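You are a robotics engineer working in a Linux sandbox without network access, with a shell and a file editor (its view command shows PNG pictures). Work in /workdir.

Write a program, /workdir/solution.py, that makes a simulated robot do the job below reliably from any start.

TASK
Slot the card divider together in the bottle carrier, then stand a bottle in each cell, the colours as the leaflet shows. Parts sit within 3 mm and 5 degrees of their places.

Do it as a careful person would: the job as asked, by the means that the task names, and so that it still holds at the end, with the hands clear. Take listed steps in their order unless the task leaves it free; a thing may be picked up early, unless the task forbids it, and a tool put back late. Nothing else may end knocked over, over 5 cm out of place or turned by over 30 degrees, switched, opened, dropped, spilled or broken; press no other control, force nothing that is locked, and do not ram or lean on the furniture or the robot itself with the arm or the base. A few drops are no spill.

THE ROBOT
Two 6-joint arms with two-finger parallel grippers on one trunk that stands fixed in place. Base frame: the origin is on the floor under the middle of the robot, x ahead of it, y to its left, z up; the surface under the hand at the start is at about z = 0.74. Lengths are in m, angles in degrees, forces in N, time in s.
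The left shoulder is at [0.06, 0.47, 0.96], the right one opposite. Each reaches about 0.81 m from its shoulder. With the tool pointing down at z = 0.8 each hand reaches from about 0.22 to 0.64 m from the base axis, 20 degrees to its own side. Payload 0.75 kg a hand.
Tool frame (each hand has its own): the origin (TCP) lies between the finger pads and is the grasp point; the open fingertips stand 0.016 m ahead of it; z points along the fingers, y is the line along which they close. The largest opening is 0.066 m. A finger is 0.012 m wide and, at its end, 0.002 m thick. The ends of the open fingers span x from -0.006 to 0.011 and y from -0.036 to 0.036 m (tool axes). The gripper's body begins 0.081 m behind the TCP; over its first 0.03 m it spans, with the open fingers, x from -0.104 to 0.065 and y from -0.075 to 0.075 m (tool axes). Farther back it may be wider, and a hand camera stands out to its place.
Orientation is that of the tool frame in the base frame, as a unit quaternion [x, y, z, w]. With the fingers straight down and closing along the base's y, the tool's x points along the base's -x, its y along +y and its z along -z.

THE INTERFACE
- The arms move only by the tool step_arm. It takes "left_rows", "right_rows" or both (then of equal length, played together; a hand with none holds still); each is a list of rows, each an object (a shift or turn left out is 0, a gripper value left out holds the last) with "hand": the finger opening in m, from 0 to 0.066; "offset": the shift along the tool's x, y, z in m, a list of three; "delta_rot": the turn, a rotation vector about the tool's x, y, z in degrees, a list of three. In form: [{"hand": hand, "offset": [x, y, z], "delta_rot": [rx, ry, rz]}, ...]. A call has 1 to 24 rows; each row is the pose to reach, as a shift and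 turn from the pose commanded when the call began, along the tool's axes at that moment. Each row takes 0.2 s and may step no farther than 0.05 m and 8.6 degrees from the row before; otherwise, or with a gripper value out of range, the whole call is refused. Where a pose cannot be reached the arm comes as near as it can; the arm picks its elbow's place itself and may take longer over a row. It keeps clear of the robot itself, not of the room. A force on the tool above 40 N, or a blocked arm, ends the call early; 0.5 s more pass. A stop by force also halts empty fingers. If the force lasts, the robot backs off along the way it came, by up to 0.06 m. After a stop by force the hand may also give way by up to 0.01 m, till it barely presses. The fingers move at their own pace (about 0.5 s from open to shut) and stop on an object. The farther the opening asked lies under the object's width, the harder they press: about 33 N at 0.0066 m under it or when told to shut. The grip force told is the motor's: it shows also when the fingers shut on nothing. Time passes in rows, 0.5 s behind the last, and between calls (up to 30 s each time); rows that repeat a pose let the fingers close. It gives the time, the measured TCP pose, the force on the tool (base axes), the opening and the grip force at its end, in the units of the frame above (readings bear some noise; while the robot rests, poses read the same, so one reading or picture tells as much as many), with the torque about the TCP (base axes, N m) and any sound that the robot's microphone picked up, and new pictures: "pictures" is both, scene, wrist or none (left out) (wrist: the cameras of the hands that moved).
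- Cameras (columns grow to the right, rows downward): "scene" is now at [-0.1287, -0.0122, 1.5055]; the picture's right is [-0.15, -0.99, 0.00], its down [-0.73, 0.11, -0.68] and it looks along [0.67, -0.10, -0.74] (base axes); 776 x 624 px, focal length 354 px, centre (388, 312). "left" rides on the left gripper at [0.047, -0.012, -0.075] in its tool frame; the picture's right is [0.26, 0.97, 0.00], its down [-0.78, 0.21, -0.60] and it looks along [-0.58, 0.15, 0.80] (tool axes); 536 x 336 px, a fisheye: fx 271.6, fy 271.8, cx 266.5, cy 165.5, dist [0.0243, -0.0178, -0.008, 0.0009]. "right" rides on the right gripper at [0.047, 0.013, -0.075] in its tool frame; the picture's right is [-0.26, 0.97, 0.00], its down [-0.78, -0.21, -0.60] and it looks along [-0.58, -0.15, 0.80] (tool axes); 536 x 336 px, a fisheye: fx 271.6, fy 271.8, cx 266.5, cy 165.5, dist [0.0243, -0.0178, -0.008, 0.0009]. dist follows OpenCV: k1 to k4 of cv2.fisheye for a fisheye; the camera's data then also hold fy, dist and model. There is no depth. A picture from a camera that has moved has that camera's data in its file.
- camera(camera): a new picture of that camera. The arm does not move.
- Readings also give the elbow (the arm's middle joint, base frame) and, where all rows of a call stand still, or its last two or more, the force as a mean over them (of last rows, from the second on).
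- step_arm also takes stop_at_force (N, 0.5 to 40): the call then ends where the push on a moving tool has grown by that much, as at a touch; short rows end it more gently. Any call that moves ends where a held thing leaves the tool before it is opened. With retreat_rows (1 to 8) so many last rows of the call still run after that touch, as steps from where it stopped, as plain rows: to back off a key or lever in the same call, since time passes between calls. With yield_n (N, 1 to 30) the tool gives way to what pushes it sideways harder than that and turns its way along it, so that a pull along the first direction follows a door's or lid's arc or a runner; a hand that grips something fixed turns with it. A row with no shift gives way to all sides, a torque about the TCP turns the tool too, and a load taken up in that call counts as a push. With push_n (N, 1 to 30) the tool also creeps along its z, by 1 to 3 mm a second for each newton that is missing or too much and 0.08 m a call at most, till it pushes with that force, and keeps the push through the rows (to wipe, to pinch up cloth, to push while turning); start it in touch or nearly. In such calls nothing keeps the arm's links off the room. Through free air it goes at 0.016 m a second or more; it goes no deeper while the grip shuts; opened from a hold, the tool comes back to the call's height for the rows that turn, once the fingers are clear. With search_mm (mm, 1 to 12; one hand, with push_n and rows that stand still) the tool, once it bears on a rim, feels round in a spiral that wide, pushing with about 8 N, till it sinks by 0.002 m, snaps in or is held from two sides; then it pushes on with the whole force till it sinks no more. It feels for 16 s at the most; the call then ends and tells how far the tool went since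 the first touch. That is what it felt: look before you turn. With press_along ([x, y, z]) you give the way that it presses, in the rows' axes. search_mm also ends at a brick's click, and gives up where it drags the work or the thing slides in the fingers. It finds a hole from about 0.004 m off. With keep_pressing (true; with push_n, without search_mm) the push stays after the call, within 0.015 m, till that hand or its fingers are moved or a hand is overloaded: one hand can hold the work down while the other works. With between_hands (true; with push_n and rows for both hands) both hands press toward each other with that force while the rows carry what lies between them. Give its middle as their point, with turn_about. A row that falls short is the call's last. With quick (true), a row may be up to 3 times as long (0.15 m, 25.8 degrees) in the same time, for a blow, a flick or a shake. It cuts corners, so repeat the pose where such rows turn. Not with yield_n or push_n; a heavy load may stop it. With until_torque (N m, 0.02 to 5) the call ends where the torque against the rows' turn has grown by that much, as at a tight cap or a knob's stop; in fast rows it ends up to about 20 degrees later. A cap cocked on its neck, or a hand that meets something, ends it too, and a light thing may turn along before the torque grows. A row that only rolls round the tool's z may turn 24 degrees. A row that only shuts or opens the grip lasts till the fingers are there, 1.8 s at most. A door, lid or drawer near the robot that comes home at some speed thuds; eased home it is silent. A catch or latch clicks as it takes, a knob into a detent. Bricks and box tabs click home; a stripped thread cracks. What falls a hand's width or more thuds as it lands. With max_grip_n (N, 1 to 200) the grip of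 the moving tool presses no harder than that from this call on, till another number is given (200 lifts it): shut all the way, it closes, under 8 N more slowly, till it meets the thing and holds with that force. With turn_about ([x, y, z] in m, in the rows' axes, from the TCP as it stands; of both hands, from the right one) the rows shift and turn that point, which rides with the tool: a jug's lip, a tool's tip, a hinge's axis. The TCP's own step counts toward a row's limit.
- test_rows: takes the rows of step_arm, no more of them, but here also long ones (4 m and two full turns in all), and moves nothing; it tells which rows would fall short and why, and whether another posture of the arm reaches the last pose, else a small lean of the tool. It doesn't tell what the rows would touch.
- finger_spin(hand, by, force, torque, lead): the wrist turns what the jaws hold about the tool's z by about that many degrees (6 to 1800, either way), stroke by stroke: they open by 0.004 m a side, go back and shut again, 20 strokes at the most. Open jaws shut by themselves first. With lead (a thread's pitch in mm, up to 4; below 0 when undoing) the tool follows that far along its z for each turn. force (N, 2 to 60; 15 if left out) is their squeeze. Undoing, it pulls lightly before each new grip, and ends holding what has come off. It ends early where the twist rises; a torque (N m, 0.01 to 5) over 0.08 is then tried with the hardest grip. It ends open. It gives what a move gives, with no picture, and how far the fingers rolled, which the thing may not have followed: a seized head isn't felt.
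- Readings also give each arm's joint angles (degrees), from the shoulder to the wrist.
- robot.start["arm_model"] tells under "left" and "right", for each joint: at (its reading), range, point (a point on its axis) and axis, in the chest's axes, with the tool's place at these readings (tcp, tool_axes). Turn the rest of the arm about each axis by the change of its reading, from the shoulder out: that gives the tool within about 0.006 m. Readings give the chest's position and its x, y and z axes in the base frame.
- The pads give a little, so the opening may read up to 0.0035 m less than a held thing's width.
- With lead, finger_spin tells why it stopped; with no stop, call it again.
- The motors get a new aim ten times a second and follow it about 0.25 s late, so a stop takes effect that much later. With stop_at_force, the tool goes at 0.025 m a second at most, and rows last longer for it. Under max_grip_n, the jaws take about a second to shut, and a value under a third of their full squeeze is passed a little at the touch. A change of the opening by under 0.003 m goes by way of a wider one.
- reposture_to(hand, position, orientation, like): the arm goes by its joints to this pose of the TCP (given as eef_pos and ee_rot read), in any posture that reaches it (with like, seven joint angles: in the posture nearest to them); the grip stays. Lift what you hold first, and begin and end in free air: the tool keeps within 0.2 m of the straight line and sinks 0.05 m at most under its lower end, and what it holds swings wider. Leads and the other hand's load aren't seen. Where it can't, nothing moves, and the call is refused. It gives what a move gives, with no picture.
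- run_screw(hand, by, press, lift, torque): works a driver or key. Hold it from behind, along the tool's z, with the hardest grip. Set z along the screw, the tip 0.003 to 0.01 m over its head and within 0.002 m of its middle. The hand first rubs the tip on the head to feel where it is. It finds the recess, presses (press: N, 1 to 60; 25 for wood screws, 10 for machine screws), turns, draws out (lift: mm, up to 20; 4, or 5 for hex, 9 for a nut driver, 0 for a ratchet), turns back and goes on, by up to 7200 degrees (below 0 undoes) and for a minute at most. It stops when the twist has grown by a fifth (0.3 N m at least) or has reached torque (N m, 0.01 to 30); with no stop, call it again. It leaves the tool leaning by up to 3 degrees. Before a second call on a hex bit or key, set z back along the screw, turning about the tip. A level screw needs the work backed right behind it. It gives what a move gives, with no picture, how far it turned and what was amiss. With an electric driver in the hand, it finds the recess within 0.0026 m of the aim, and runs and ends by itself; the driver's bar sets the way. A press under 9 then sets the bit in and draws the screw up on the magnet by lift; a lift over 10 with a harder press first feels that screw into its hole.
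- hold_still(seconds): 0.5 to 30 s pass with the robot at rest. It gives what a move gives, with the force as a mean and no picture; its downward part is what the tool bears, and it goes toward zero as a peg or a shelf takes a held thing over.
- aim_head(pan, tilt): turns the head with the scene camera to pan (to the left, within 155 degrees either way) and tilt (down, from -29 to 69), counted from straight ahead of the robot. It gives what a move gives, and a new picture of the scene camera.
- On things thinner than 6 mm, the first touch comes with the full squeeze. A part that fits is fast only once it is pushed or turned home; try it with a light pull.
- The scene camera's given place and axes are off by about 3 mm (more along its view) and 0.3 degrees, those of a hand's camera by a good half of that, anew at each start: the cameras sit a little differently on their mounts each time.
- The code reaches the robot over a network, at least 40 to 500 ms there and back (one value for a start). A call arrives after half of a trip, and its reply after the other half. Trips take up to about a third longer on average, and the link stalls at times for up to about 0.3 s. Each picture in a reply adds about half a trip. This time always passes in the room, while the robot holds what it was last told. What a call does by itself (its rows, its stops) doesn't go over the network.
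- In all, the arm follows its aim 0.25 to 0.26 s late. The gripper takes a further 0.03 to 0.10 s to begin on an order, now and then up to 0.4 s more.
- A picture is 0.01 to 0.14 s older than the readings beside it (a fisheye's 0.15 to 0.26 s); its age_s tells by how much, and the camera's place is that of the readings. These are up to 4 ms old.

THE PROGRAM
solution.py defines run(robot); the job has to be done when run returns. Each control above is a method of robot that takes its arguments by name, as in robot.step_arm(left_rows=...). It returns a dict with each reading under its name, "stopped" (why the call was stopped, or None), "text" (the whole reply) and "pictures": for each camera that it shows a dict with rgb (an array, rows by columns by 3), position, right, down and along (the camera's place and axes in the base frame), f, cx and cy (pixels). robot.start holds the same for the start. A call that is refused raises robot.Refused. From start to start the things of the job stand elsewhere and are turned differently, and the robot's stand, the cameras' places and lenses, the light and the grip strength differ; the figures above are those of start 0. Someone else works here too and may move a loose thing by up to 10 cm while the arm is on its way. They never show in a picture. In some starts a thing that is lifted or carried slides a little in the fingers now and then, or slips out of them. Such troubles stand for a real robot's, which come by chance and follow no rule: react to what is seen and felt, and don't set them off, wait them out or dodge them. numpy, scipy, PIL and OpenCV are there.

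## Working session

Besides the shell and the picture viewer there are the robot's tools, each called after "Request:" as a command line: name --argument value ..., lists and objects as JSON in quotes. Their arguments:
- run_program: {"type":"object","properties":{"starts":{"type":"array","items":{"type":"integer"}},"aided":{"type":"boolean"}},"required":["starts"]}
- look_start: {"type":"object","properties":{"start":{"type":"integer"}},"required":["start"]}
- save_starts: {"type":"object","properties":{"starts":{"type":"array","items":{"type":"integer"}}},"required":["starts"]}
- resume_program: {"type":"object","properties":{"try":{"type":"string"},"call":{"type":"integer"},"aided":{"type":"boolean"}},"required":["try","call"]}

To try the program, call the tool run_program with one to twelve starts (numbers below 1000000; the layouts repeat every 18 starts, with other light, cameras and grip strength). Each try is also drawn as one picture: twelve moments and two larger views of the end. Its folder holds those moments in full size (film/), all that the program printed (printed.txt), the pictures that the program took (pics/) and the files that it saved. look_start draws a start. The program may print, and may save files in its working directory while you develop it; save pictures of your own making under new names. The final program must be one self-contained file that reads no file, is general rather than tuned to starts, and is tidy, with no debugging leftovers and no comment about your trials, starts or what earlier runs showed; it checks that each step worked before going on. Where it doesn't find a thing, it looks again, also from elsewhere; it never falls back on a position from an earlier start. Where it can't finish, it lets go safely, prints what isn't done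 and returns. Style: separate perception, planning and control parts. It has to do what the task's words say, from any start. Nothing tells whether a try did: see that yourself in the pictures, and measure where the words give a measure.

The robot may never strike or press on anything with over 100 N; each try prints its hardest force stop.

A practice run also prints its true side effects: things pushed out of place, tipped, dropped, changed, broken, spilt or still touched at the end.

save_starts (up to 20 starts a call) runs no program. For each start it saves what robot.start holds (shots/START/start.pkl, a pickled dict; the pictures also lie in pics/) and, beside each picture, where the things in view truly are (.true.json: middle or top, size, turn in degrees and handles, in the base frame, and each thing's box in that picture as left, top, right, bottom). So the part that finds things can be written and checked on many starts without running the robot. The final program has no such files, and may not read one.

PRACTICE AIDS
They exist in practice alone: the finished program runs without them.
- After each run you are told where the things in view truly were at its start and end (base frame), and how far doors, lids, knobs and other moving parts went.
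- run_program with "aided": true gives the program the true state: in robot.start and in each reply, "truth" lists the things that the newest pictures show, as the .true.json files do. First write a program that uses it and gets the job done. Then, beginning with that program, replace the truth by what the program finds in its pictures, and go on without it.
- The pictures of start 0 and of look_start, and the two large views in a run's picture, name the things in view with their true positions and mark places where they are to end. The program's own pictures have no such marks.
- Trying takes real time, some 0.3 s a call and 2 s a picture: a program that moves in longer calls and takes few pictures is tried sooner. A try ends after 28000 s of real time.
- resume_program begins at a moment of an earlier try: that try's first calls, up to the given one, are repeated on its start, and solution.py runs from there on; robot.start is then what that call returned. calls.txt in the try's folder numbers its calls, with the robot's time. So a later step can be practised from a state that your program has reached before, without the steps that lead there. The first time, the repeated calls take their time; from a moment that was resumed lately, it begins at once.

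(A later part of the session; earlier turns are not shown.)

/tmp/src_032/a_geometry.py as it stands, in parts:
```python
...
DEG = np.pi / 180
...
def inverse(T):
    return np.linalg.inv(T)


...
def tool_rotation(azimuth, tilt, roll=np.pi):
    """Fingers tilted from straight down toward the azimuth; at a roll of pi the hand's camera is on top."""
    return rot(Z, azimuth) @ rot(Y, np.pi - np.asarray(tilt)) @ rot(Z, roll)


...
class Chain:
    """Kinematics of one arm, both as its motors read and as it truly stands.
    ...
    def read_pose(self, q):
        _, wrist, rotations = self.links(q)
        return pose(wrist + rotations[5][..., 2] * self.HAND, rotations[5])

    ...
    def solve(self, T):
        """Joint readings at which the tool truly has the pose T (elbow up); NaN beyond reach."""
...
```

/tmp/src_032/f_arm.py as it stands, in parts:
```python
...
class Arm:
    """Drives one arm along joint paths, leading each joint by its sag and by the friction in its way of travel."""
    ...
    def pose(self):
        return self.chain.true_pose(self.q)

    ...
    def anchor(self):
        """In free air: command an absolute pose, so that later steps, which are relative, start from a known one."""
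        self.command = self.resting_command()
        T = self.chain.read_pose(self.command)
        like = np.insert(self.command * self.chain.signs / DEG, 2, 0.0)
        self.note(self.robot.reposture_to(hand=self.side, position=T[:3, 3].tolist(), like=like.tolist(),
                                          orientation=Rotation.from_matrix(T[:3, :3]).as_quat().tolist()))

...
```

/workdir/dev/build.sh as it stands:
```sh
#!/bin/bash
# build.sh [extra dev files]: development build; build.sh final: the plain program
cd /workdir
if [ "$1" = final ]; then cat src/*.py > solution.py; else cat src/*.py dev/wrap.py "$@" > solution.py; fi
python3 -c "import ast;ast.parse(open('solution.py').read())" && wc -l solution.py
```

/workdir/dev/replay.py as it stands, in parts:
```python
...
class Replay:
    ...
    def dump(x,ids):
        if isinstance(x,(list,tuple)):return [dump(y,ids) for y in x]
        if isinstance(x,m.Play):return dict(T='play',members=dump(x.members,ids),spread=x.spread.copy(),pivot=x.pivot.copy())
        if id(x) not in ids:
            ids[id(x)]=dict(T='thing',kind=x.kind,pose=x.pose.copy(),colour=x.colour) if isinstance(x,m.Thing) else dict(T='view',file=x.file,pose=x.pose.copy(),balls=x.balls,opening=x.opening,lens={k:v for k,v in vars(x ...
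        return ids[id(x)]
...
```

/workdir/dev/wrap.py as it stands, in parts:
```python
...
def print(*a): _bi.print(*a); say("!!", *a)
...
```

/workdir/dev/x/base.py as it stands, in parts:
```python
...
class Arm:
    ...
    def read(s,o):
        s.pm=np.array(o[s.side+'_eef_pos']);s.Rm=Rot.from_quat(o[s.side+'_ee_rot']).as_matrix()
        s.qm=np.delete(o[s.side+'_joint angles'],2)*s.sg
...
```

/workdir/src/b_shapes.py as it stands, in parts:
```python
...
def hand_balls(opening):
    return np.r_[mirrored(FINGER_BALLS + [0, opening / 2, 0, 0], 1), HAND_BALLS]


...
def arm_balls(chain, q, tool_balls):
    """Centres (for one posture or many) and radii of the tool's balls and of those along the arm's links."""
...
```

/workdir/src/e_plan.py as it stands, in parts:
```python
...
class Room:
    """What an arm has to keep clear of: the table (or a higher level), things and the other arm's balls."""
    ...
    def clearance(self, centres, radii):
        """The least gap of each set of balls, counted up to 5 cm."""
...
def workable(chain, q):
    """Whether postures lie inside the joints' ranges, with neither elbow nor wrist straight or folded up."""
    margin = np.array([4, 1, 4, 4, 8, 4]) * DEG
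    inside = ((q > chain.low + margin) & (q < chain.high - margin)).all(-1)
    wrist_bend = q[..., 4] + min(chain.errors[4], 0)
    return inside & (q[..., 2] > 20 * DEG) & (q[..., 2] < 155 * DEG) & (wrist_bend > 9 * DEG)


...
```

```bash
cd /workdir && cat dev/x/rescue.py dev/x/few.py dev/x/base.py dev/wrap.py | cut -c1-260; sed -n '/^def lying_bottles/,/^def card_volume/p' src/d_survey.py; grep -n "def loose_play" -A14 src/*.py; sed -n '/^class Table/,$p' src/d_survey.py; sed -n 1,20p src/d_survey.py
```

```text
MOST_TROUBLES = 4
_work0 = Job.work
def _work(job):
    table = job.table; places = table.places; n = Counter(); kind = ("long", "short")[int(_Drop.rng.integers(2))]
    def doomed(t):
        n[t.kind] += not t.fallen and t.pose[2, 3] < TABLE + .01
        return not t.fallen and t.pose[2, 3] < TABLE + .01 and (n[t.kind] == 1 and t.kind == kind or t.kind == "bottle" and n[t.kind] <= 2)
    _Drop.doomed = doomed
    class _Next(BaseException): pass
    def nxt(r, b, ins):
        if ins.part.kind == kind or ins.place is places[5]: raise _Next
    _wrap(Insertion, "carry_out", nxt)
    for table.places in (places, [p for p in places if p.kind == "bottle"]):
        if table.places is not places:
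            print("PHASE 2")
            job.lift_hands()
            for a in job.rig.arms:
                if a.load: job.rig.park(a, True); a.let_go(.06)
            table.places = [p for p in places if p.part or p.kind == "bottle"]; table.stands += [t for t in table.loose if t.kind in STRIPS]
        try: _work0(job)
        except _Next: print("PHASE OK")
Job.work = _work
Job.finish = lambda job: None
MOST_TROUBLES = 2
import numpy as np, pickle, cv2
from scipy.spatial.transform import Rotation as Rot
np.set_printoptions(precision=4,suppress=True,linewidth=200)
def rz(a): return Rot.from_euler('z',a,degrees=True).as_matrix()
def ry(a): return Rot.from_euler('y',a,degrees=True).as_matrix()
def rx(a): return Rot.from_euler('x',a,degrees=True).as_matrix()
VERB=False
LO=np.array([-175,-104,2,-175,-105,-175.]);HI=np.array([175,70,178,175,126,175.])
UP=np.array([0.05955,0,0.3]);FORE=0.3;HAND=0.1997
def tool(az,tilt,roll):
    return rz(az)@ry(180-tilt)@rz(roll)
class Arm:
    def __init__(s,robot,side):
        s.r=robot;s.side=side;s.sg=np.array([-1,1,1,-1,1,-1.]) if side=='left' else np.ones(6)
        s.S=np.array([0.06,0.47 if side=='left' else -0.47,0.96])
        if robot: s.read(robot.start);s.p,s.R=s.pm,s.Rm;s.q=s.qm
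    def read(s,o):
        s.pm=np.array(o[s.side+'_eef_pos']);s.Rm=Rot.from_quat(o[s.side+'_ee_rot']).as_matrix()
        s.qm=np.delete(o[s.side+'_joint angles'],2)*s.sg
    def fk(s,q):
        A=rz(q[0]);B=A@ry(q[1]+q[2]);R=B@rz(q[3])@ry(q[4])@rz(q[5])
        return s.S+A@ry(q[1])@UP+B[:,2]*FORE+R[:,2]*HAND,R
    def ik(s,p,R):
        w=p-R[:,2]*HAND-s.S;a=np.degrees(np.arctan2(w[1],w[0]));d=np.linalg.norm(w);L=np.linalg.norm(UP)
        if d>0.6: return None
        o=np.degrees(np.arctan2(UP[0],UP[2]))
        b=np.degrees(np.arccos((d*d-L*L-FORE**2)/(2*L*FORE)))
        c=np.degrees(np.arccos((d*d+L*L-FORE**2)/(2*L*d)))
        sh=np.degrees(np.arctan2(np.hypot(w[0],w[1]),w[2]))-c-o;e=b+o
        M=(rz(a)@ry(sh+e)).T@R
        q=np.r_[a,sh,e,Rot.from_matrix(M).as_euler('ZYZ',degrees=True)]
        return q if (q>LO+1).all() and (q<HI-1).all() else None
    def play(s,poses,hand=None,pictures='none',**kw):
        while poses:
            part,poses=poses[:20],poses[20:]
            rows=[dict(offset=(s.R.T@(p-s.p)).tolist(),delta_rot=Rot.from_matrix(s.R.T@R).as_rotvec(degrees=True).tolist()) for p,R in part]
            if hand is not None:
                for r in rows:r['hand']=hand
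            o=s.r.step_arm(**{s.side+'_rows':rows},pictures='none' if poses else pictures,**kw)
            s.p,s.R=part[-1];s.read(o)
            if o['stopped'] or 'reach' in o['text']:
                print(o['text']);s.p,s.R=s.pm,s.Rm;s.q=s.qm;break
        if VERB: print(s.side[0],s.p,'err',((s.pm-s.p)*1000).round(1),Rot.from_matrix(s.Rm@s.R.T).as_rotvec(degrees=True).round(2),'dq',(s.qm-s.q).round(1),o[s.side+'_wrist_force'],o[s.side+'_gripper_width'],o['stopped'],o['t'])
        o['cmd']=(s.side,s.p,s.R,s.q)
        return o
    def go(s,p,R,hold=2,**kw):
        q=s.ik(np.array(p,float),R)
        if q is None: print('no ik',p);return None
        n=1
        while True:
            P=[s.fk(s.q+(q-s.q)*i/n) for i in range(n+1)]
            if all(np.linalg.norm(a[0]-b[0])<0.035 and Rot.from_matrix(a[1].T@b[1]).magnitude()<np.radians(8) for a,b in zip(P,P[1:])):break
            n+=1
        s.q=q
        return s.play(P[1:]+[P[-1]]*hold,**kw)


# ---------------------------------------------------------------- development tracing (never in the final file)
import pickle as _pk, time as _tm, traceback as _tb, builtins as _bi
np.set_printoptions(precision=1, suppress=True, linewidth=220)
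_U = np.r_[[MM] * 3, [DEG] * 3]
class _D: f = None; n = 0; t = 0; log = []; truth = []; last = {}; job = None; fresh = []
def say(*a): _bi.print(f"[{_D.n} {_D.t:.0f}s]", *a, file=_D.f, flush=True)
def print(*a): _bi.print(*a); say("!!", *a)
class _Rec:
    def __init__(s, r): s.r, s.start, s.Refused = r, r.start, r.Refused
    def __getattr__(s, name):
        def call(**k):
            try: o = getattr(s.r, name)(**k)
            except s.Refused as e: _D.log.append((name, k, str(e))); raise
            _D.n += 1; _D.t = o.get("t") or _D.t
            if name == "hold_still": _D.fresh = []
            if o.get("truth") and o.get("pictures"): _D.truth = o["truth"]; _D.fresh += [t for t in o["truth"] if t not in _D.fresh]
            if "left_eef_pos" in o: _D.last = o
            _D.log.append((name, k, dict(o, pictures={c: {a: b for a, b in p.items() if a != "rgb"} for c, p in (o.get("pictures") or {}).items()})))
            if o.get("stopped") or "sound" in o["text"]: say("STOP/SOUND", o.get("stopped"), [l for l in o["text"].split("\n") if "sound" in l])
            return {a: b for a, b in o.items() if a != "truth"}
        return call
_KIND = {"long divider strip": "long", "short divider strip": "short", "miniature bottle": "bottle", "bottle carrier": "carrier"}
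def _true(t, pool=None):
    m = carry(t.pose, Z * SIZE[t.kind][2] / 2); c = [x for x in (pool or _D.fresh) if _KIND.get(x["name"]) == t.kind]
    if not c: return None, None
    x = min(c, key=lambda x: np.linalg.norm(m - x["centre"])); return x, m - x["centre"]
def _err(t, pool=None):
    car = _D.job.table.carrier; x, e = _true(t, pool); cx, ce = _true(car, pool)
    if ce is not None: _D.off = ce
    if x is None: return ""
    if t is car: return f"true{x['centre'][:2]}{x['yaw']:.0f} off{e / MM}"
    return f"err{(e - getattr(_D, 'off', 0)) / MM} lean {lean(t.pose) / DEG:.1f}/{x['tilt']}"
def _wrap(owner, name, after=None, before=None):
    f = owner[name] if isinstance(owner, dict) else getattr(owner, name)
    def g(*a, **k):
        b = before(*a, **k) if before else None
        r = f(*a, **k)
        if after: after(r, b, *a, **k)
        return r
    owner.__setitem__(name, g) if isinstance(owner, dict) else setattr(owner, name, g)
def _loc(r, b, views, things, plays, others, sought):
    say("  look", r, " | ".join(f"{t.name} {[round(float(support([v], t, others)), 2) for v in views]} {_err(t)}" for t in things),
        "moved", *[twist_between(T, p.members[0].pose, p.pivot) / _U for T, p in zip(b, plays)])
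_wrap(globals(), "locate", _loc, lambda v, t, plays, o, s: [p.members[0].pose for p in plays])
def _fol(r, b, arm, path, opening=None):
    T = arm.chain.true_pose(path[-1])
    say("    mv", arm.side[0], len(path), T[:3, 3] / MM, "e", twist_between(T, arm.pose, T[:3, 3]) / _U, "F", _D.last[arm.side + "_wrist_force"], "q", (arm.q / DEG).round())
_wrap(Arm, "follow", _fol)
_wrap(Arm, "grip", lambda r, b, arm, o: say("    grip", arm.side[0], o, arm.opening, "e", twist_between(b, arm.pose, b[:3, 3]) / _U, "F", _D.last[arm.side + "_wrist_force"]), lambda arm, o: arm.pose)
def _ps(r, b, *a):
    say("PLAN %.1fs" % (_tm.process_time() - b), r and (r[0].name, r[0].pose[:3, 3] / MM, r[1] and r[1].name, [(l.start.chain.side, round(np.arccos(-l.start.grasp[2, 2]) / DEG), round(float(l.cost), 1)) for l in r[2]]))
_wrap(globals(), "plan_step", _ps, lambda *a: _tm.process_time())
def _fp(r, b, table, views, scene):
    pool = [t for e in _D.log[-90:] if isinstance(e[2], dict) for t in e[2].get("truth") or []]
    say("PARTS %.1fs" % (_tm.process_time() - b), len(views))
    for t in table.loose: say("   ", t.name, t.pose[:2, 3] / MM, _err(t, pool))
_wrap(Table, "take_stock", _fp, lambda *a: _tm.process_time())
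_wrap(globals(), "read_leaflet", lambda r, b, *a: say("LEAFLET", r))
_wrap(Insertion, "release", lambda r, b, ins: say("SEAT", ins.part.name, ins.place.name, "%.1f" % (ins.table.misfit(ins.part, ins.place) / MM), (ins.part.pose[:3, 3] - ins.table.in_carrier(ins.place.offset)[:3, 3]) / MM, _err(ins.part)))
_wrap(globals(), "find_swing", lambda r, b, v, t, *a: b is not t.pose and say("  SWIVEL", twist_between(b, t.pose, t.top) / _U, _err(t)), lambda v, t, *a: t.pose)
_wrap(Insertion, "miss", lambda r, b, *a: say("      miss", *(r / MM)))
_wrap(Insertion, "lower", lambda r, b, ins, *a: _D.n - b > 1 and say("RETRIES", ins.part.kind, _D.n - b - 1, round(a[-1][2, 3] / MM)), lambda *a: _D.n)
_wrap(Job, "__init__", lambda r, b, job, robot: setattr(_D, "job", job))
_run = run
def run(robot, out="trace.txt", log="log.pkl"):
    _D.f = open(out, "w"); _D.log = []; _D.n = 0; _D.fresh = robot.start.get("truth") or []
    try: _run(_Rec(robot))
    except Exception: print("CRASH", _tb.format_exc()[-900:])
    finally:
        say("END cpu", _tm.process_time())
        if log: _pk.dump((robot.start, _D.log), open(log, "wb"))
_wrap(globals(), "plan_drag", lambda r, b, c, s, o: say("DRAG %.1fs" % (_tm.process_time() - b), s.middle / MM, "normal", s.pose[:3, 1], r and (r.start.chain.side, replace(s, pose=r.end.pose).middle / MM, r.cost)), lambda *a: _tm.process_time())
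def _cr(ins):
    c = ins.arm.chain
    say("ROOM %.1f" % (Room(ins.table.things(ins.part)).clearance(*arm_balls(c, c.solve(ins.tool_at(ins.above(HOVER))), hand_balls(ins.opening))) / MM), ins.part.kind, twist_between(ins.station.grasp, inverse(ins.arm.in_hand), ins.station.grasp[:3, 3]) / _U)
_wrap(Insertion, "check_room", None, _cr)
def lying_bottles(views, colour, others):
    """Bottles that lie in all directions from what may be a cap."""
    sunk = Thing("bottle", on_table(0, 0, height=BOTTLE_RADIUS - BOTTLE_HEIGHT), colour)
    about_cap = pose(rotation=rot(Z, np.arange(12) * np.pi / 6) @ rot(X, np.pi / 2))
    return [Thing("bottle", T @ pose((CAP_HEIGHT / 2 - BOTTLE_HEIGHT) * Z), colour)
            for cap in Level(views, sunk.top[2], others).matches(sunk, 1, 12) for T in shifted(about_cap, cap.top)]


def card_volume(views, others):
src/d_survey.py:158:def loose_play(part, shift, turn):
src/d_survey.py-159-    """Play of a loose part; a strip that has dropped may rest on something at any slant."""
src/d_survey.py-160-    if part.kind == "bottle":
src/d_survey.py-161-        return play_in(pose(part.middle), [part], [shift, shift, MM * part.lies], [0, 0, turn * part.lies])
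src/d_survey.py-162-    if part.stands_on_table:
src/d_survey.py-163-        return sliding(part, shift, turn)
src/d_survey.py-164-    return play_in(pose(part.middle), [part], [shift] * 3, [2 * turn, 2 * turn, turn])
src/d_survey.py-165-
src/d_survey.py-166-
src/d_survey.py-167-def lying_bottles(views, colour, others):
src/d_survey.py-168-    """Bottles that lie in all directions from what may be a cap."""
src/d_survey.py-169-    sunk = Thing("bottle", on_table(0, 0, height=BOTTLE_RADIUS - BOTTLE_HEIGHT), colour)
src/d_survey.py-170-    about_cap = pose(rotation=rot(Z, np.arange(12) * np.pi / 6) @ rot(X, np.pi / 2))
src/d_survey.py-171-    return [Thing("bottle", T @ pose((CAP_HEIGHT / 2 - BOTTLE_HEIGHT) * Z), colour)
src/d_survey.py-172-            for cap in Level(views, sunk.top[2], others).matches(sunk, 1, 12) for T in shifted(about_cap, cap.top)]
class Table:
    """What is known of the things on the table. The places are listed in the order of work."""

    def __init__(self):
        self.carrier = self.mat = self.leaflet = None
        self.stands, self.loose = [], []
        self.cells = [Place(f"{row} cell {column + 1}", "bottle", pose([(column - 1.5) * PITCH, y * PITCH, FLOOR]))
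                      for row, y in (("front", -0.5), ("back", 0.5)) for column in range(4)]
        self.places = [Place("long grooves", "long", pose(FLOOR * Z))]
        self.places += [Place(f"{name} slot", "short", pose([x * PITCH, 0, FLOOR], rot(Z, np.pi / 2)))
                        for name, x in (("middle", 0), ("right", 1), ("left", -1))]
        self.places += [self.cells[k] for k in (5, 6, 4, 7, 1, 2, 0, 3)]

    @property
    def seated(self):
        return [place.part for place in self.places if place.part]

    @property
    def open_places(self):
        return [place for place in self.places if not place.part]

    @property
    def standing_bottles(self):
        return [part for part in self.loose if part.kind == "bottle" and not part.fallen]

    def things(self, *without):
        known = [self.carrier, self.mat, self.leaflet, *self.stands, *self.seated, *self.loose]
        return [thing for thing in known if thing and thing not in without]

    def forget(self, part):
        self.loose = [other for other in self.loose if other is not part]

    def in_carrier(self, offset):
        return self.carrier.pose @ offset

    def carrier_play(self, shift=2 * MM, turn=0.7 * DEG):
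        return sliding(self.carrier, shift, turn, self.seated)

    @property
    def landmarks(self):
        return [thing for thing in (self.carrier, self.mat) if thing]

    def misfit(self, part, place):
        """How far the part's middle is from where it belongs."""
        return np.linalg.norm(part.middle - replace(part, pose=self.in_carrier(place.offset)).middle)

    def sits_right(self, part, place, tolerance=PLACE_TOLERANCE):
        return self.misfit(part, place) <= tolerance and lean(part.pose) <= LEAN_TOLERANCE

    def find_fixtures(self, views):
        """Find the carrier, or follow it with what is in it, and the leaflet. Whether both were seen."""
        self.leaflet = self.leaflet or find_leaflet(views)
        if self.carrier:
            seen = locate(views, [self.carrier, *self.seated], [self.carrier_play(0.015, 4 * DEG)], self.things(),
                          [self.carrier])
        else:
            seen = self.carrier = find_carrier(views)
            self.mat = self.carrier and find_mat(views, self.carrier)
        return bool(seen and self.leaflet)

    def take_stock(self, views, scene):
        """Keep the loose parts that the scene view still shows on the table, seek the others in the views, and read
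        the leaflet if that is due."""
        parts = [part for part in self.loose if part.stands_on_table]
        self.loose = []
        others = self.things()
        parts = [part for part in parts
                 if likeness([scene], refined([scene], part, others), others) > LEAST_LIKENESS[part.kind]]
        parts += self.parts_in_open_places(views, scene)
        wanted = Counter(place.kind for place in self.open_places) - Counter(part.kind for part in parts)
        parts += find_standing(views, scene, wanted, self.things() + parts)
        if not self.cells[0].colour:
            colours = read_leaflet(views, self.leaflet, self.things(self.leaflet) + parts)
            for cell, colour in zip(self.cells, colours or []):
                cell.colour = colour
        for part in parts:
            places = [place for place in self.open_places if place.takes(part) and self.sits_right(part, place)]
            if places:
                places[0].part = part
            elif any(place.takes(part) for place in self.lacking()):
                self.loose.append(part)
        self.stands = apart(self.stands + [Thing("stand", part.pose) for part in self.loose
                                           if part.kind in STRIPS and not overlaps(part, [self.carrier])], 0.02)

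    def add_dropped(self, views, scene):
        """Look for the lacking parts among what lies about."""
        for place in self.lacking():
            if place.colour or place.kind in STRIPS:
                part = find_dropped(views, scene, place.kind, place.colour, self.things())
                self.loose += [part] if part else []

    def parts_in_open_places(self, views, scene):
        """The parts that stand in the carrier without being known to."""
        first, candidates = self.open_places[0], []
        for place in self.open_places if first.kind == "bottle" else [first]:
            part = Thing(place.kind, self.in_carrier(place.offset))
            if part.kind == "bottle":
                part.colour = cap_colour(nearest_views(views, part.top, self.things()), part, self.things()) or "clear"
            candidates.append(part)
        return confirm(views, scene, candidates, self.things())

    def lacking(self):
        """The open places for which no loose part is known."""
        places = self.open_places
        for part in self.loose:
            places = [place for place in places if place is not next((p for p in places if p.takes(part)), None)]
        return places


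# ======================================================================================================================
# Perception: finding the things and reading the leaflet
# ======================================================================================================================

GRID, VOXEL = 2 * MM, 5 * MM
LEAST_LIKENESS = {"bottle": 0.57, "long": 0.62, "short": 0.62}
LEAST_LIKENESS_DROPPED = {"bottle": 0.47, "long": 0.56, "short": 0.56}


def colour_votes(views, points, others):
    """How many sightings of the points show each of the bottles' colours."""
    seen = np.concatenate([np.zeros((0, 3))] + [at_pixels(view.colours, view.project(points[view.sees(points, others)]))
                                                for view in views])
    tinge = seen @ np.transpose([TINTS[colour] for colour in COLOURS[1:]]) / (seen.mean(1, keepdims=True) + 0.05)
    return np.bincount(np.c_[np.full(len(seen), 0.25), tinge].argmax(1), minlength=len(COLOURS))


def cap_colour(views, bottle, others):
```

```bash
cd /workdir && cat > dev/x/margin.py <<'E'
def run(robot):
    arm = Arm(robot, "right"); arm.anchor(); c = arm.chain
    rng = np.random.default_rng(0); out = []
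    T0 = c.read_pose(arm.command)
    while len(out) < 160:
        R = tool_rotation(rng.uniform(-np.pi, np.pi), rng.uniform(0, 45) * DEG, rng.uniform(-np.pi, np.pi))
        x, y = rng.uniform(0.17, 0.29), rng.uniform(-0.55, -0.1)
        T = pose(np.c_[np.full(22, x), np.full(22, y), np.r_[1.0, np.linspace(0.93, 0.76, 21)]], R)
        q = c.solve(T)
        if not workable(c, q).all() or np.abs(np.diff(q, axis=0)).max() > 1: continue
        gap = Room([], level=0).clearance(*arm_balls(c, q, hand_balls(0.054)))
        if gap[-1] > 0.04: continue
        rows = [{"offset": S[:3, 3].tolist(), "hand": 0.054, "delta_rot": Rotation.from_matrix(S[:3, :3]).as_rotvec(degrees=True).tolist()} for S in inverse(T0) @ T]
        try: t = robot.test_rows(right_rows=rows)["text"]
        except robot.Refused as e: t = "REFUSED " + str(e)
        out.append((T, q, gap, t))
    _pk.dump(out, open("margin.pkl", "wb"))
    print(out[0][3][:600])
E
dev/build.sh dev/x/margin.py
```

```text
2462 solution.py
```

Request:
run_program --starts '[0]' --aided true

```text
start 0: the program ran to its end; ended at 23 s after 161 calls; force stops 0; side effects: none; picture: runs/035_start0/film.png
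truly, at the start (base frame, m): long divider strip middle [0.59, 0.28, 0.781], turned -90.0 degrees; short divider strip middle [0.45, 0.2, 0.781], turned 0.0 degrees; short divider strip middle [0.45, 0.27, 0.781], turned 0.0 degrees; short divider strip middle [0.45, 0.34, 0.781], turned 0.0 degrees; miniature bottle middle [0.623, -0.017, 0.809], turned 0.0 degrees; miniature bottle middle [0.443, -0.308, 0.809], turned -84.0 degrees; miniature bottle middle [0.475, -0.397, 0.809], turned -82.0 degrees; miniature bottle middle [0.536, -0.238, 0.809], turned -70.0 degrees; miniature bottle middle [0.635, -0.168, 0.809], turned 117.0 degrees; miniature bottle middle [0.262, -0.214, 0.809], turned 23.0 degrees; miniature bottle middle [0.356, -0.423, 0.809], turned -129.0 degrees; miniature bottle middle [0.292, -0.337, 0.809], turned 124.0 degrees; bottle carrier middle [0.465, 0.0, 0.769], turned -90.0 degrees
truly, at the end (base frame, m): long divider strip middle [0.59, 0.28, 0.781], turned -90.0 degrees; short divider strip middle [0.45, 0.2, 0.781], turned 0.0 degrees; short divider strip middle [0.45, 0.27, 0.781], turned 0.0 degrees; short divider strip middle [0.45, 0.34, 0.781], turned 0.0 degrees; miniature bottle middle [0.623, -0.017, 0.809], turned 0.0 degrees; miniature bottle middle [0.443, -0.308, 0.809], turned -84.0 degrees; miniature bottle middle [0.475, -0.397, 0.809], turned -82.0 degrees; miniature bottle middle [0.536, -0.238, 0.809], turned -70.0 degrees; miniature bottle middle [0.635, -0.168, 0.809], turned 117.0 degrees; miniature bottle middle [0.262, -0.214, 0.809], turned 23.0 degrees; miniature bottle middle [0.356, -0.423, 0.809], turned -129.0 degrees; miniature bottle middle [0.292, -0.337, 0.809], turned 124.0 degrees; bottle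 carrier middle [0.465, 0.0, 0.769], turned -90.0 degrees
right hand would fall short: row 1, 2, 3, 4, 5, 6, 7, 8, 9, 10, 11, 12, 13, 14, 15, 16, 17, 18, 19, 20, 21, 22 (row 1: joint 6 at its end (1 is at the shoulder); short by 0.043 m and 31.0 degrees; no clear posture reaches the last pose from here)
[0 0s] !! right hand would fall short: row 1, 2, 3, 4, 5, 6, 7, 8, 9, 10, 11, 12, 13, 14, 15, 16, 17, 18, 19, 20, 21, 22 (row 1: joint 6 at its end (1 is at the shoulder); short by 0.043 m and 31.0 degrees; no clear posture reaches the last pose from here)
```

```bash
cd /workdir && cat > /tmp/mg.py <<'E'
import pickle,re,numpy as np,glob
exec(''.join(open(f).read() for f in sorted(glob.glob('/workdir/src/*.py'))))
np.set_printoptions(precision=0,suppress=True,linewidth=200)
out=pickle.load(open('runs/035_start0/margin.pkl','rb'))
st=pickle.load(open('runs/035_start0/log.pkl','rb'))[0]
c=Chain('right',st)
from collections import Counter
print(Counter(re.sub(r'[\d.]+','',(re.search(r'\(row \d+: ([^;]*)',t) or [0,t])[1])[:50] for *_,t in out))
res=[];ok=[]
for T,q,gap,t in out:
    m=re.search(r"\(row (\d+): the arm would meet the robot's body; short by ([\d.]+)",t)
    if m:
        k=int(m[1])-1
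        cen,rad=arm_balls(c,q[k],hand_balls(0.054))
        g=Room([],level=0).clearance(cen[:,None],rad[:,None]); b=g.argmin()
        res.append((gap[k]*1e3,gap[max(k-1,0)]*1e3,k,b,*(cen[b]*1e3),rad[b]*1e3,float(m[2])*1e3))
    elif 'short' not in t: ok.append(gap.min()*1e3)
print(np.array(sorted(res)))
print(np.sort(ok))
E
python3 /tmp/mg.py
```

```text
Traceback (most recent call last):
  File "/tmp/mg.py", line 5, in <module>
    st=pickle.load(open('runs/035_start0/log.pkl','rb'))[0]
                   ~~~~^^^^^^^^^^^^^^^^^^^^^^^^^^^^^^^^
FileNotFoundError: [Errno 2] No such file or directory: 'runs/035_start0/log.pkl'
```

```bash
cd /workdir && sed -i "s#^st=.*#st=pickle.load(open('shots/0/start.pkl','rb'))#" /tmp/mg.py && python3 /tmp/mg.py
```

```text
Counter({"the arm would meet the robot's body": 85, 'every row is in reach': 60, 'joint  at its end ( is at the shoulder)': 15})
[[ -11.   -4.   16.   36.  180. -620.  846.   30.    3.]
 [  -6.    2.   17.   36.  156. -300.  854.   30.    9.]
 [  -6.    3.   17.   36.  169. -287.  854.   30.    8.]
 [  -4.    4.   16.   36.  175.  -37.  855.   30.    7.]
 [  -4.    5.   12.    7.  167. -268.  830.    4.   11.]
 [  -3.    6.   12.   36.  142. -172.  857.   30.    7.]
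 [  -3.    6.   11.   21.  168. -226.  831.    4.   11.]
 [  -2.    6.   20.   36.  180. -259.  856.   30.    3.]
 [  -2.    7.   17.   36.  150.  -77.  858.   30.    7.]
 [  -1.    7.   10.    7.  153. -344.  832.    4.   11.]
 [  -1.    7.   11.   14.  153. -229.  832.    4.    9.]
 [  -1.    7.   13.   14.  167. -177.  832.    4.    7.]
 [  -1.    8.   11.    7.  153. -123.  833.    4.    9.]
 [  -1.    4.   16.   29.  190. -209.  838.   22.    7.]
 [  -1.    8.   11.   21.  159. -298.  833.    4.    8.]
 [  -1.    8.   11.   21.  170. -249.  833.    4.    8.]
 [  -0.    8.   11.    0.  165. -201.  833.    4.    8.]
 [   0.    9.   13.    7.  158. -169.  834.    4.    5.]
 [   0.    6.   20.   36.  194. -314.  849.   30.    7.]
 [   0.    8.   18.   38.  182. -259.  849.   22.    3.]
 [   1.    9.   11.   21.  156. -176.  834.    4.    6.]
 [   1.    9.   12.   14.  140. -319.  834.    4.    6.]
 [   1.    9.   16.   36.  185. -291.  857.   30.    4.]
 [   2.   10.   11.    0.  170. -146.  835.    4.    7.]
 [   2.   10.   11.    3.  175. -159.  840.    9.    6.]
 [   2.    5.   19.   12.  188. -175.  832.   16.    6.]
 [   2.   11.    9.    0.  171. -114.  836.    4.    9.]
 [   3.   11.   11.    0.  143. -190.  836.    4.    7.]
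 [   3.   11.   10.    3.  173. -118.  841.    9.   10.]
 [   3.   11.   11.    0.  151. -180.  836.    4.    5.]
 [   3.    9.   12.    0.  174. -531.  835.    4.    7.]
 [   3.   10.   21.   35.  187. -329.  848.   22.    9.]
 [   3.   11.   14.   38.  173. -190.  855.   22.   10.]
 [   4.   12.    9.    0.  171. -206.  837.    4.    7.]
 [   4.    6.   19.   19.  190. -133.  830.   16.   10.]
 [   5.    9.   14.    3.  181. -282.  838.    9.   11.]
 [   5.   11.   14.   11.  177. -184.  846.   12.    5.]
 [   5.   14.   10.    0.  170. -210.  839.    4.    5.]
 [   5.   10.   13.    0.  179. -165.  832.    4.    6.]
 [   6.   14.   11.    0.  169. -311.  839.    4.    3.]
 [   6.    8.   16.   10.  185. -260.  830.    9.    7.]
 [   6.    9.   16.   29.  192. -397.  847.   22.    6.]
 [   6.   11.   18.    6.  192. -262.  840.   18.    5.]
 [   6.   12.   10.    0.  179. -243.  834.    4.   10.]
 [   6.   15.   10.    0.  153. -233.  840.    4.    6.]
 [   6.   13.   10.    0.  177. -166.  837.    4.    5.]
 [   6.   13.   12.   11.  184. -164.  842.   12.    9.]
 [   6.    8.   18.   19.  189. -275.  842.   16.    3.]
 [   6.   13.    9.    0.  178. -407.  835.    4.    9.]
 [   7.   11.   10.   14.  180. -440.  832.    4.   10.]
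 [   7.   12.   16.    4.  186. -306.  839.   12.    7.]
 [   7.   11.   16.   18.  188. -385.  836.   12.    4.]
 [   7.   15.    9.    0.  176. -140.  839.    4.    6.]
 [   8.   11.   20.   33.  186. -148.  855.   22.    4.]
 [   8.   12.   17.   19.  192. -261.  838.   16.   11.]
 [   8.   14.    9.    0.  179. -170.  836.    4.    9.]
 [   8.   14.   13.   12.  188. -190.  845.   16.    5.]
 [   8.   14.   11.    7.  179. -333.  837.    4.    3.]
 [   8.   13.   16.    4.  189. -151.  838.   12.    3.]
 [   9.   13.   17.   12.  190. -378.  844.   16.    9.]
 [   9.   17.    9.    0.  175. -236.  841.    4.    3.]
 [   9.   14.   14.    3.  185. -307.  840.    9.    7.]
 [  10.   12.   16.   11.  188. -152.  842.   12.   10.]
 [  10.   15.   12.   10.  180. -268.  846.    9.    4.]
 [  10.   13.   11.   22.  181. -181.  840.    5.    9.]
 [  10.   12.   17.    5.  196. -321.  833.   16.    8.]
 [  10.   15.   15.   11.  189. -285.  841.   12.    6.]
 [  10.   15.   14.   10.  187. -325.  839.    9.    3.]
 [  10.   15.   12.   16.  182. -287.  843.    7.    8.]
 [  11.   14.   14.   17.  189. -100.  835.    9.    6.]
 [  11.   17.    9.    0.  181. -260.  839.    4.    4.]
 [  11.   12.   17.   17.  190. -475.  828.    9.    5.]
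 [  11.   18.   11.   16.  179. -271.  846.    7.    4.]
 [  12.   13.   20.    5.  198. -203.  831.   16.    6.]
 [  12.   14.   12.    1.  185. -117.  838.    5.   10.]
 [  13.   15.   16.    4.  194. -111.  834.   12.    4.]
 [  13.   17.   12.    0.  186. -450.  835.    4.    4.]
 [  16.   23.   11.   21.  185. -506.  843.    4.    6.]
 [  19.   27.   18.   36.  188. -419.  876.   30.    6.]
 [  29.   37.    6.    7.  181. -481.  860.    4.    6.]
 [  34.   42.    7.    7.  145. -374.  867.    4.    4.]
 [  40.   44.    4.    2.  158. -443.  912.    7.    8.]
 [  41.   47.    8.    7.  175. -465.  874.    4.    6.]
 [  44.   46.    4.    0.  165. -492.  897.    4.    5.]
 [  50.   50.    4.    7.  152. -393.  883.    4.    9.]]
[ 2.  2.  3.  3.  3.  4.  5.  7.  7.  8.  9. 10. 10. 12. 13. 14. 14. 14. 15. 15. 15. 16. 16. 16. 17. 17. 18. 18. 18. 18. 18. 19. 19. 20. 21. 22. 22. 22. 22. 23. 24. 24. 25. 26. 28. 28. 29. 31. 32.
 33. 33. 35. 36. 36. 38. 39. 39. 39. 40. 40.]
```

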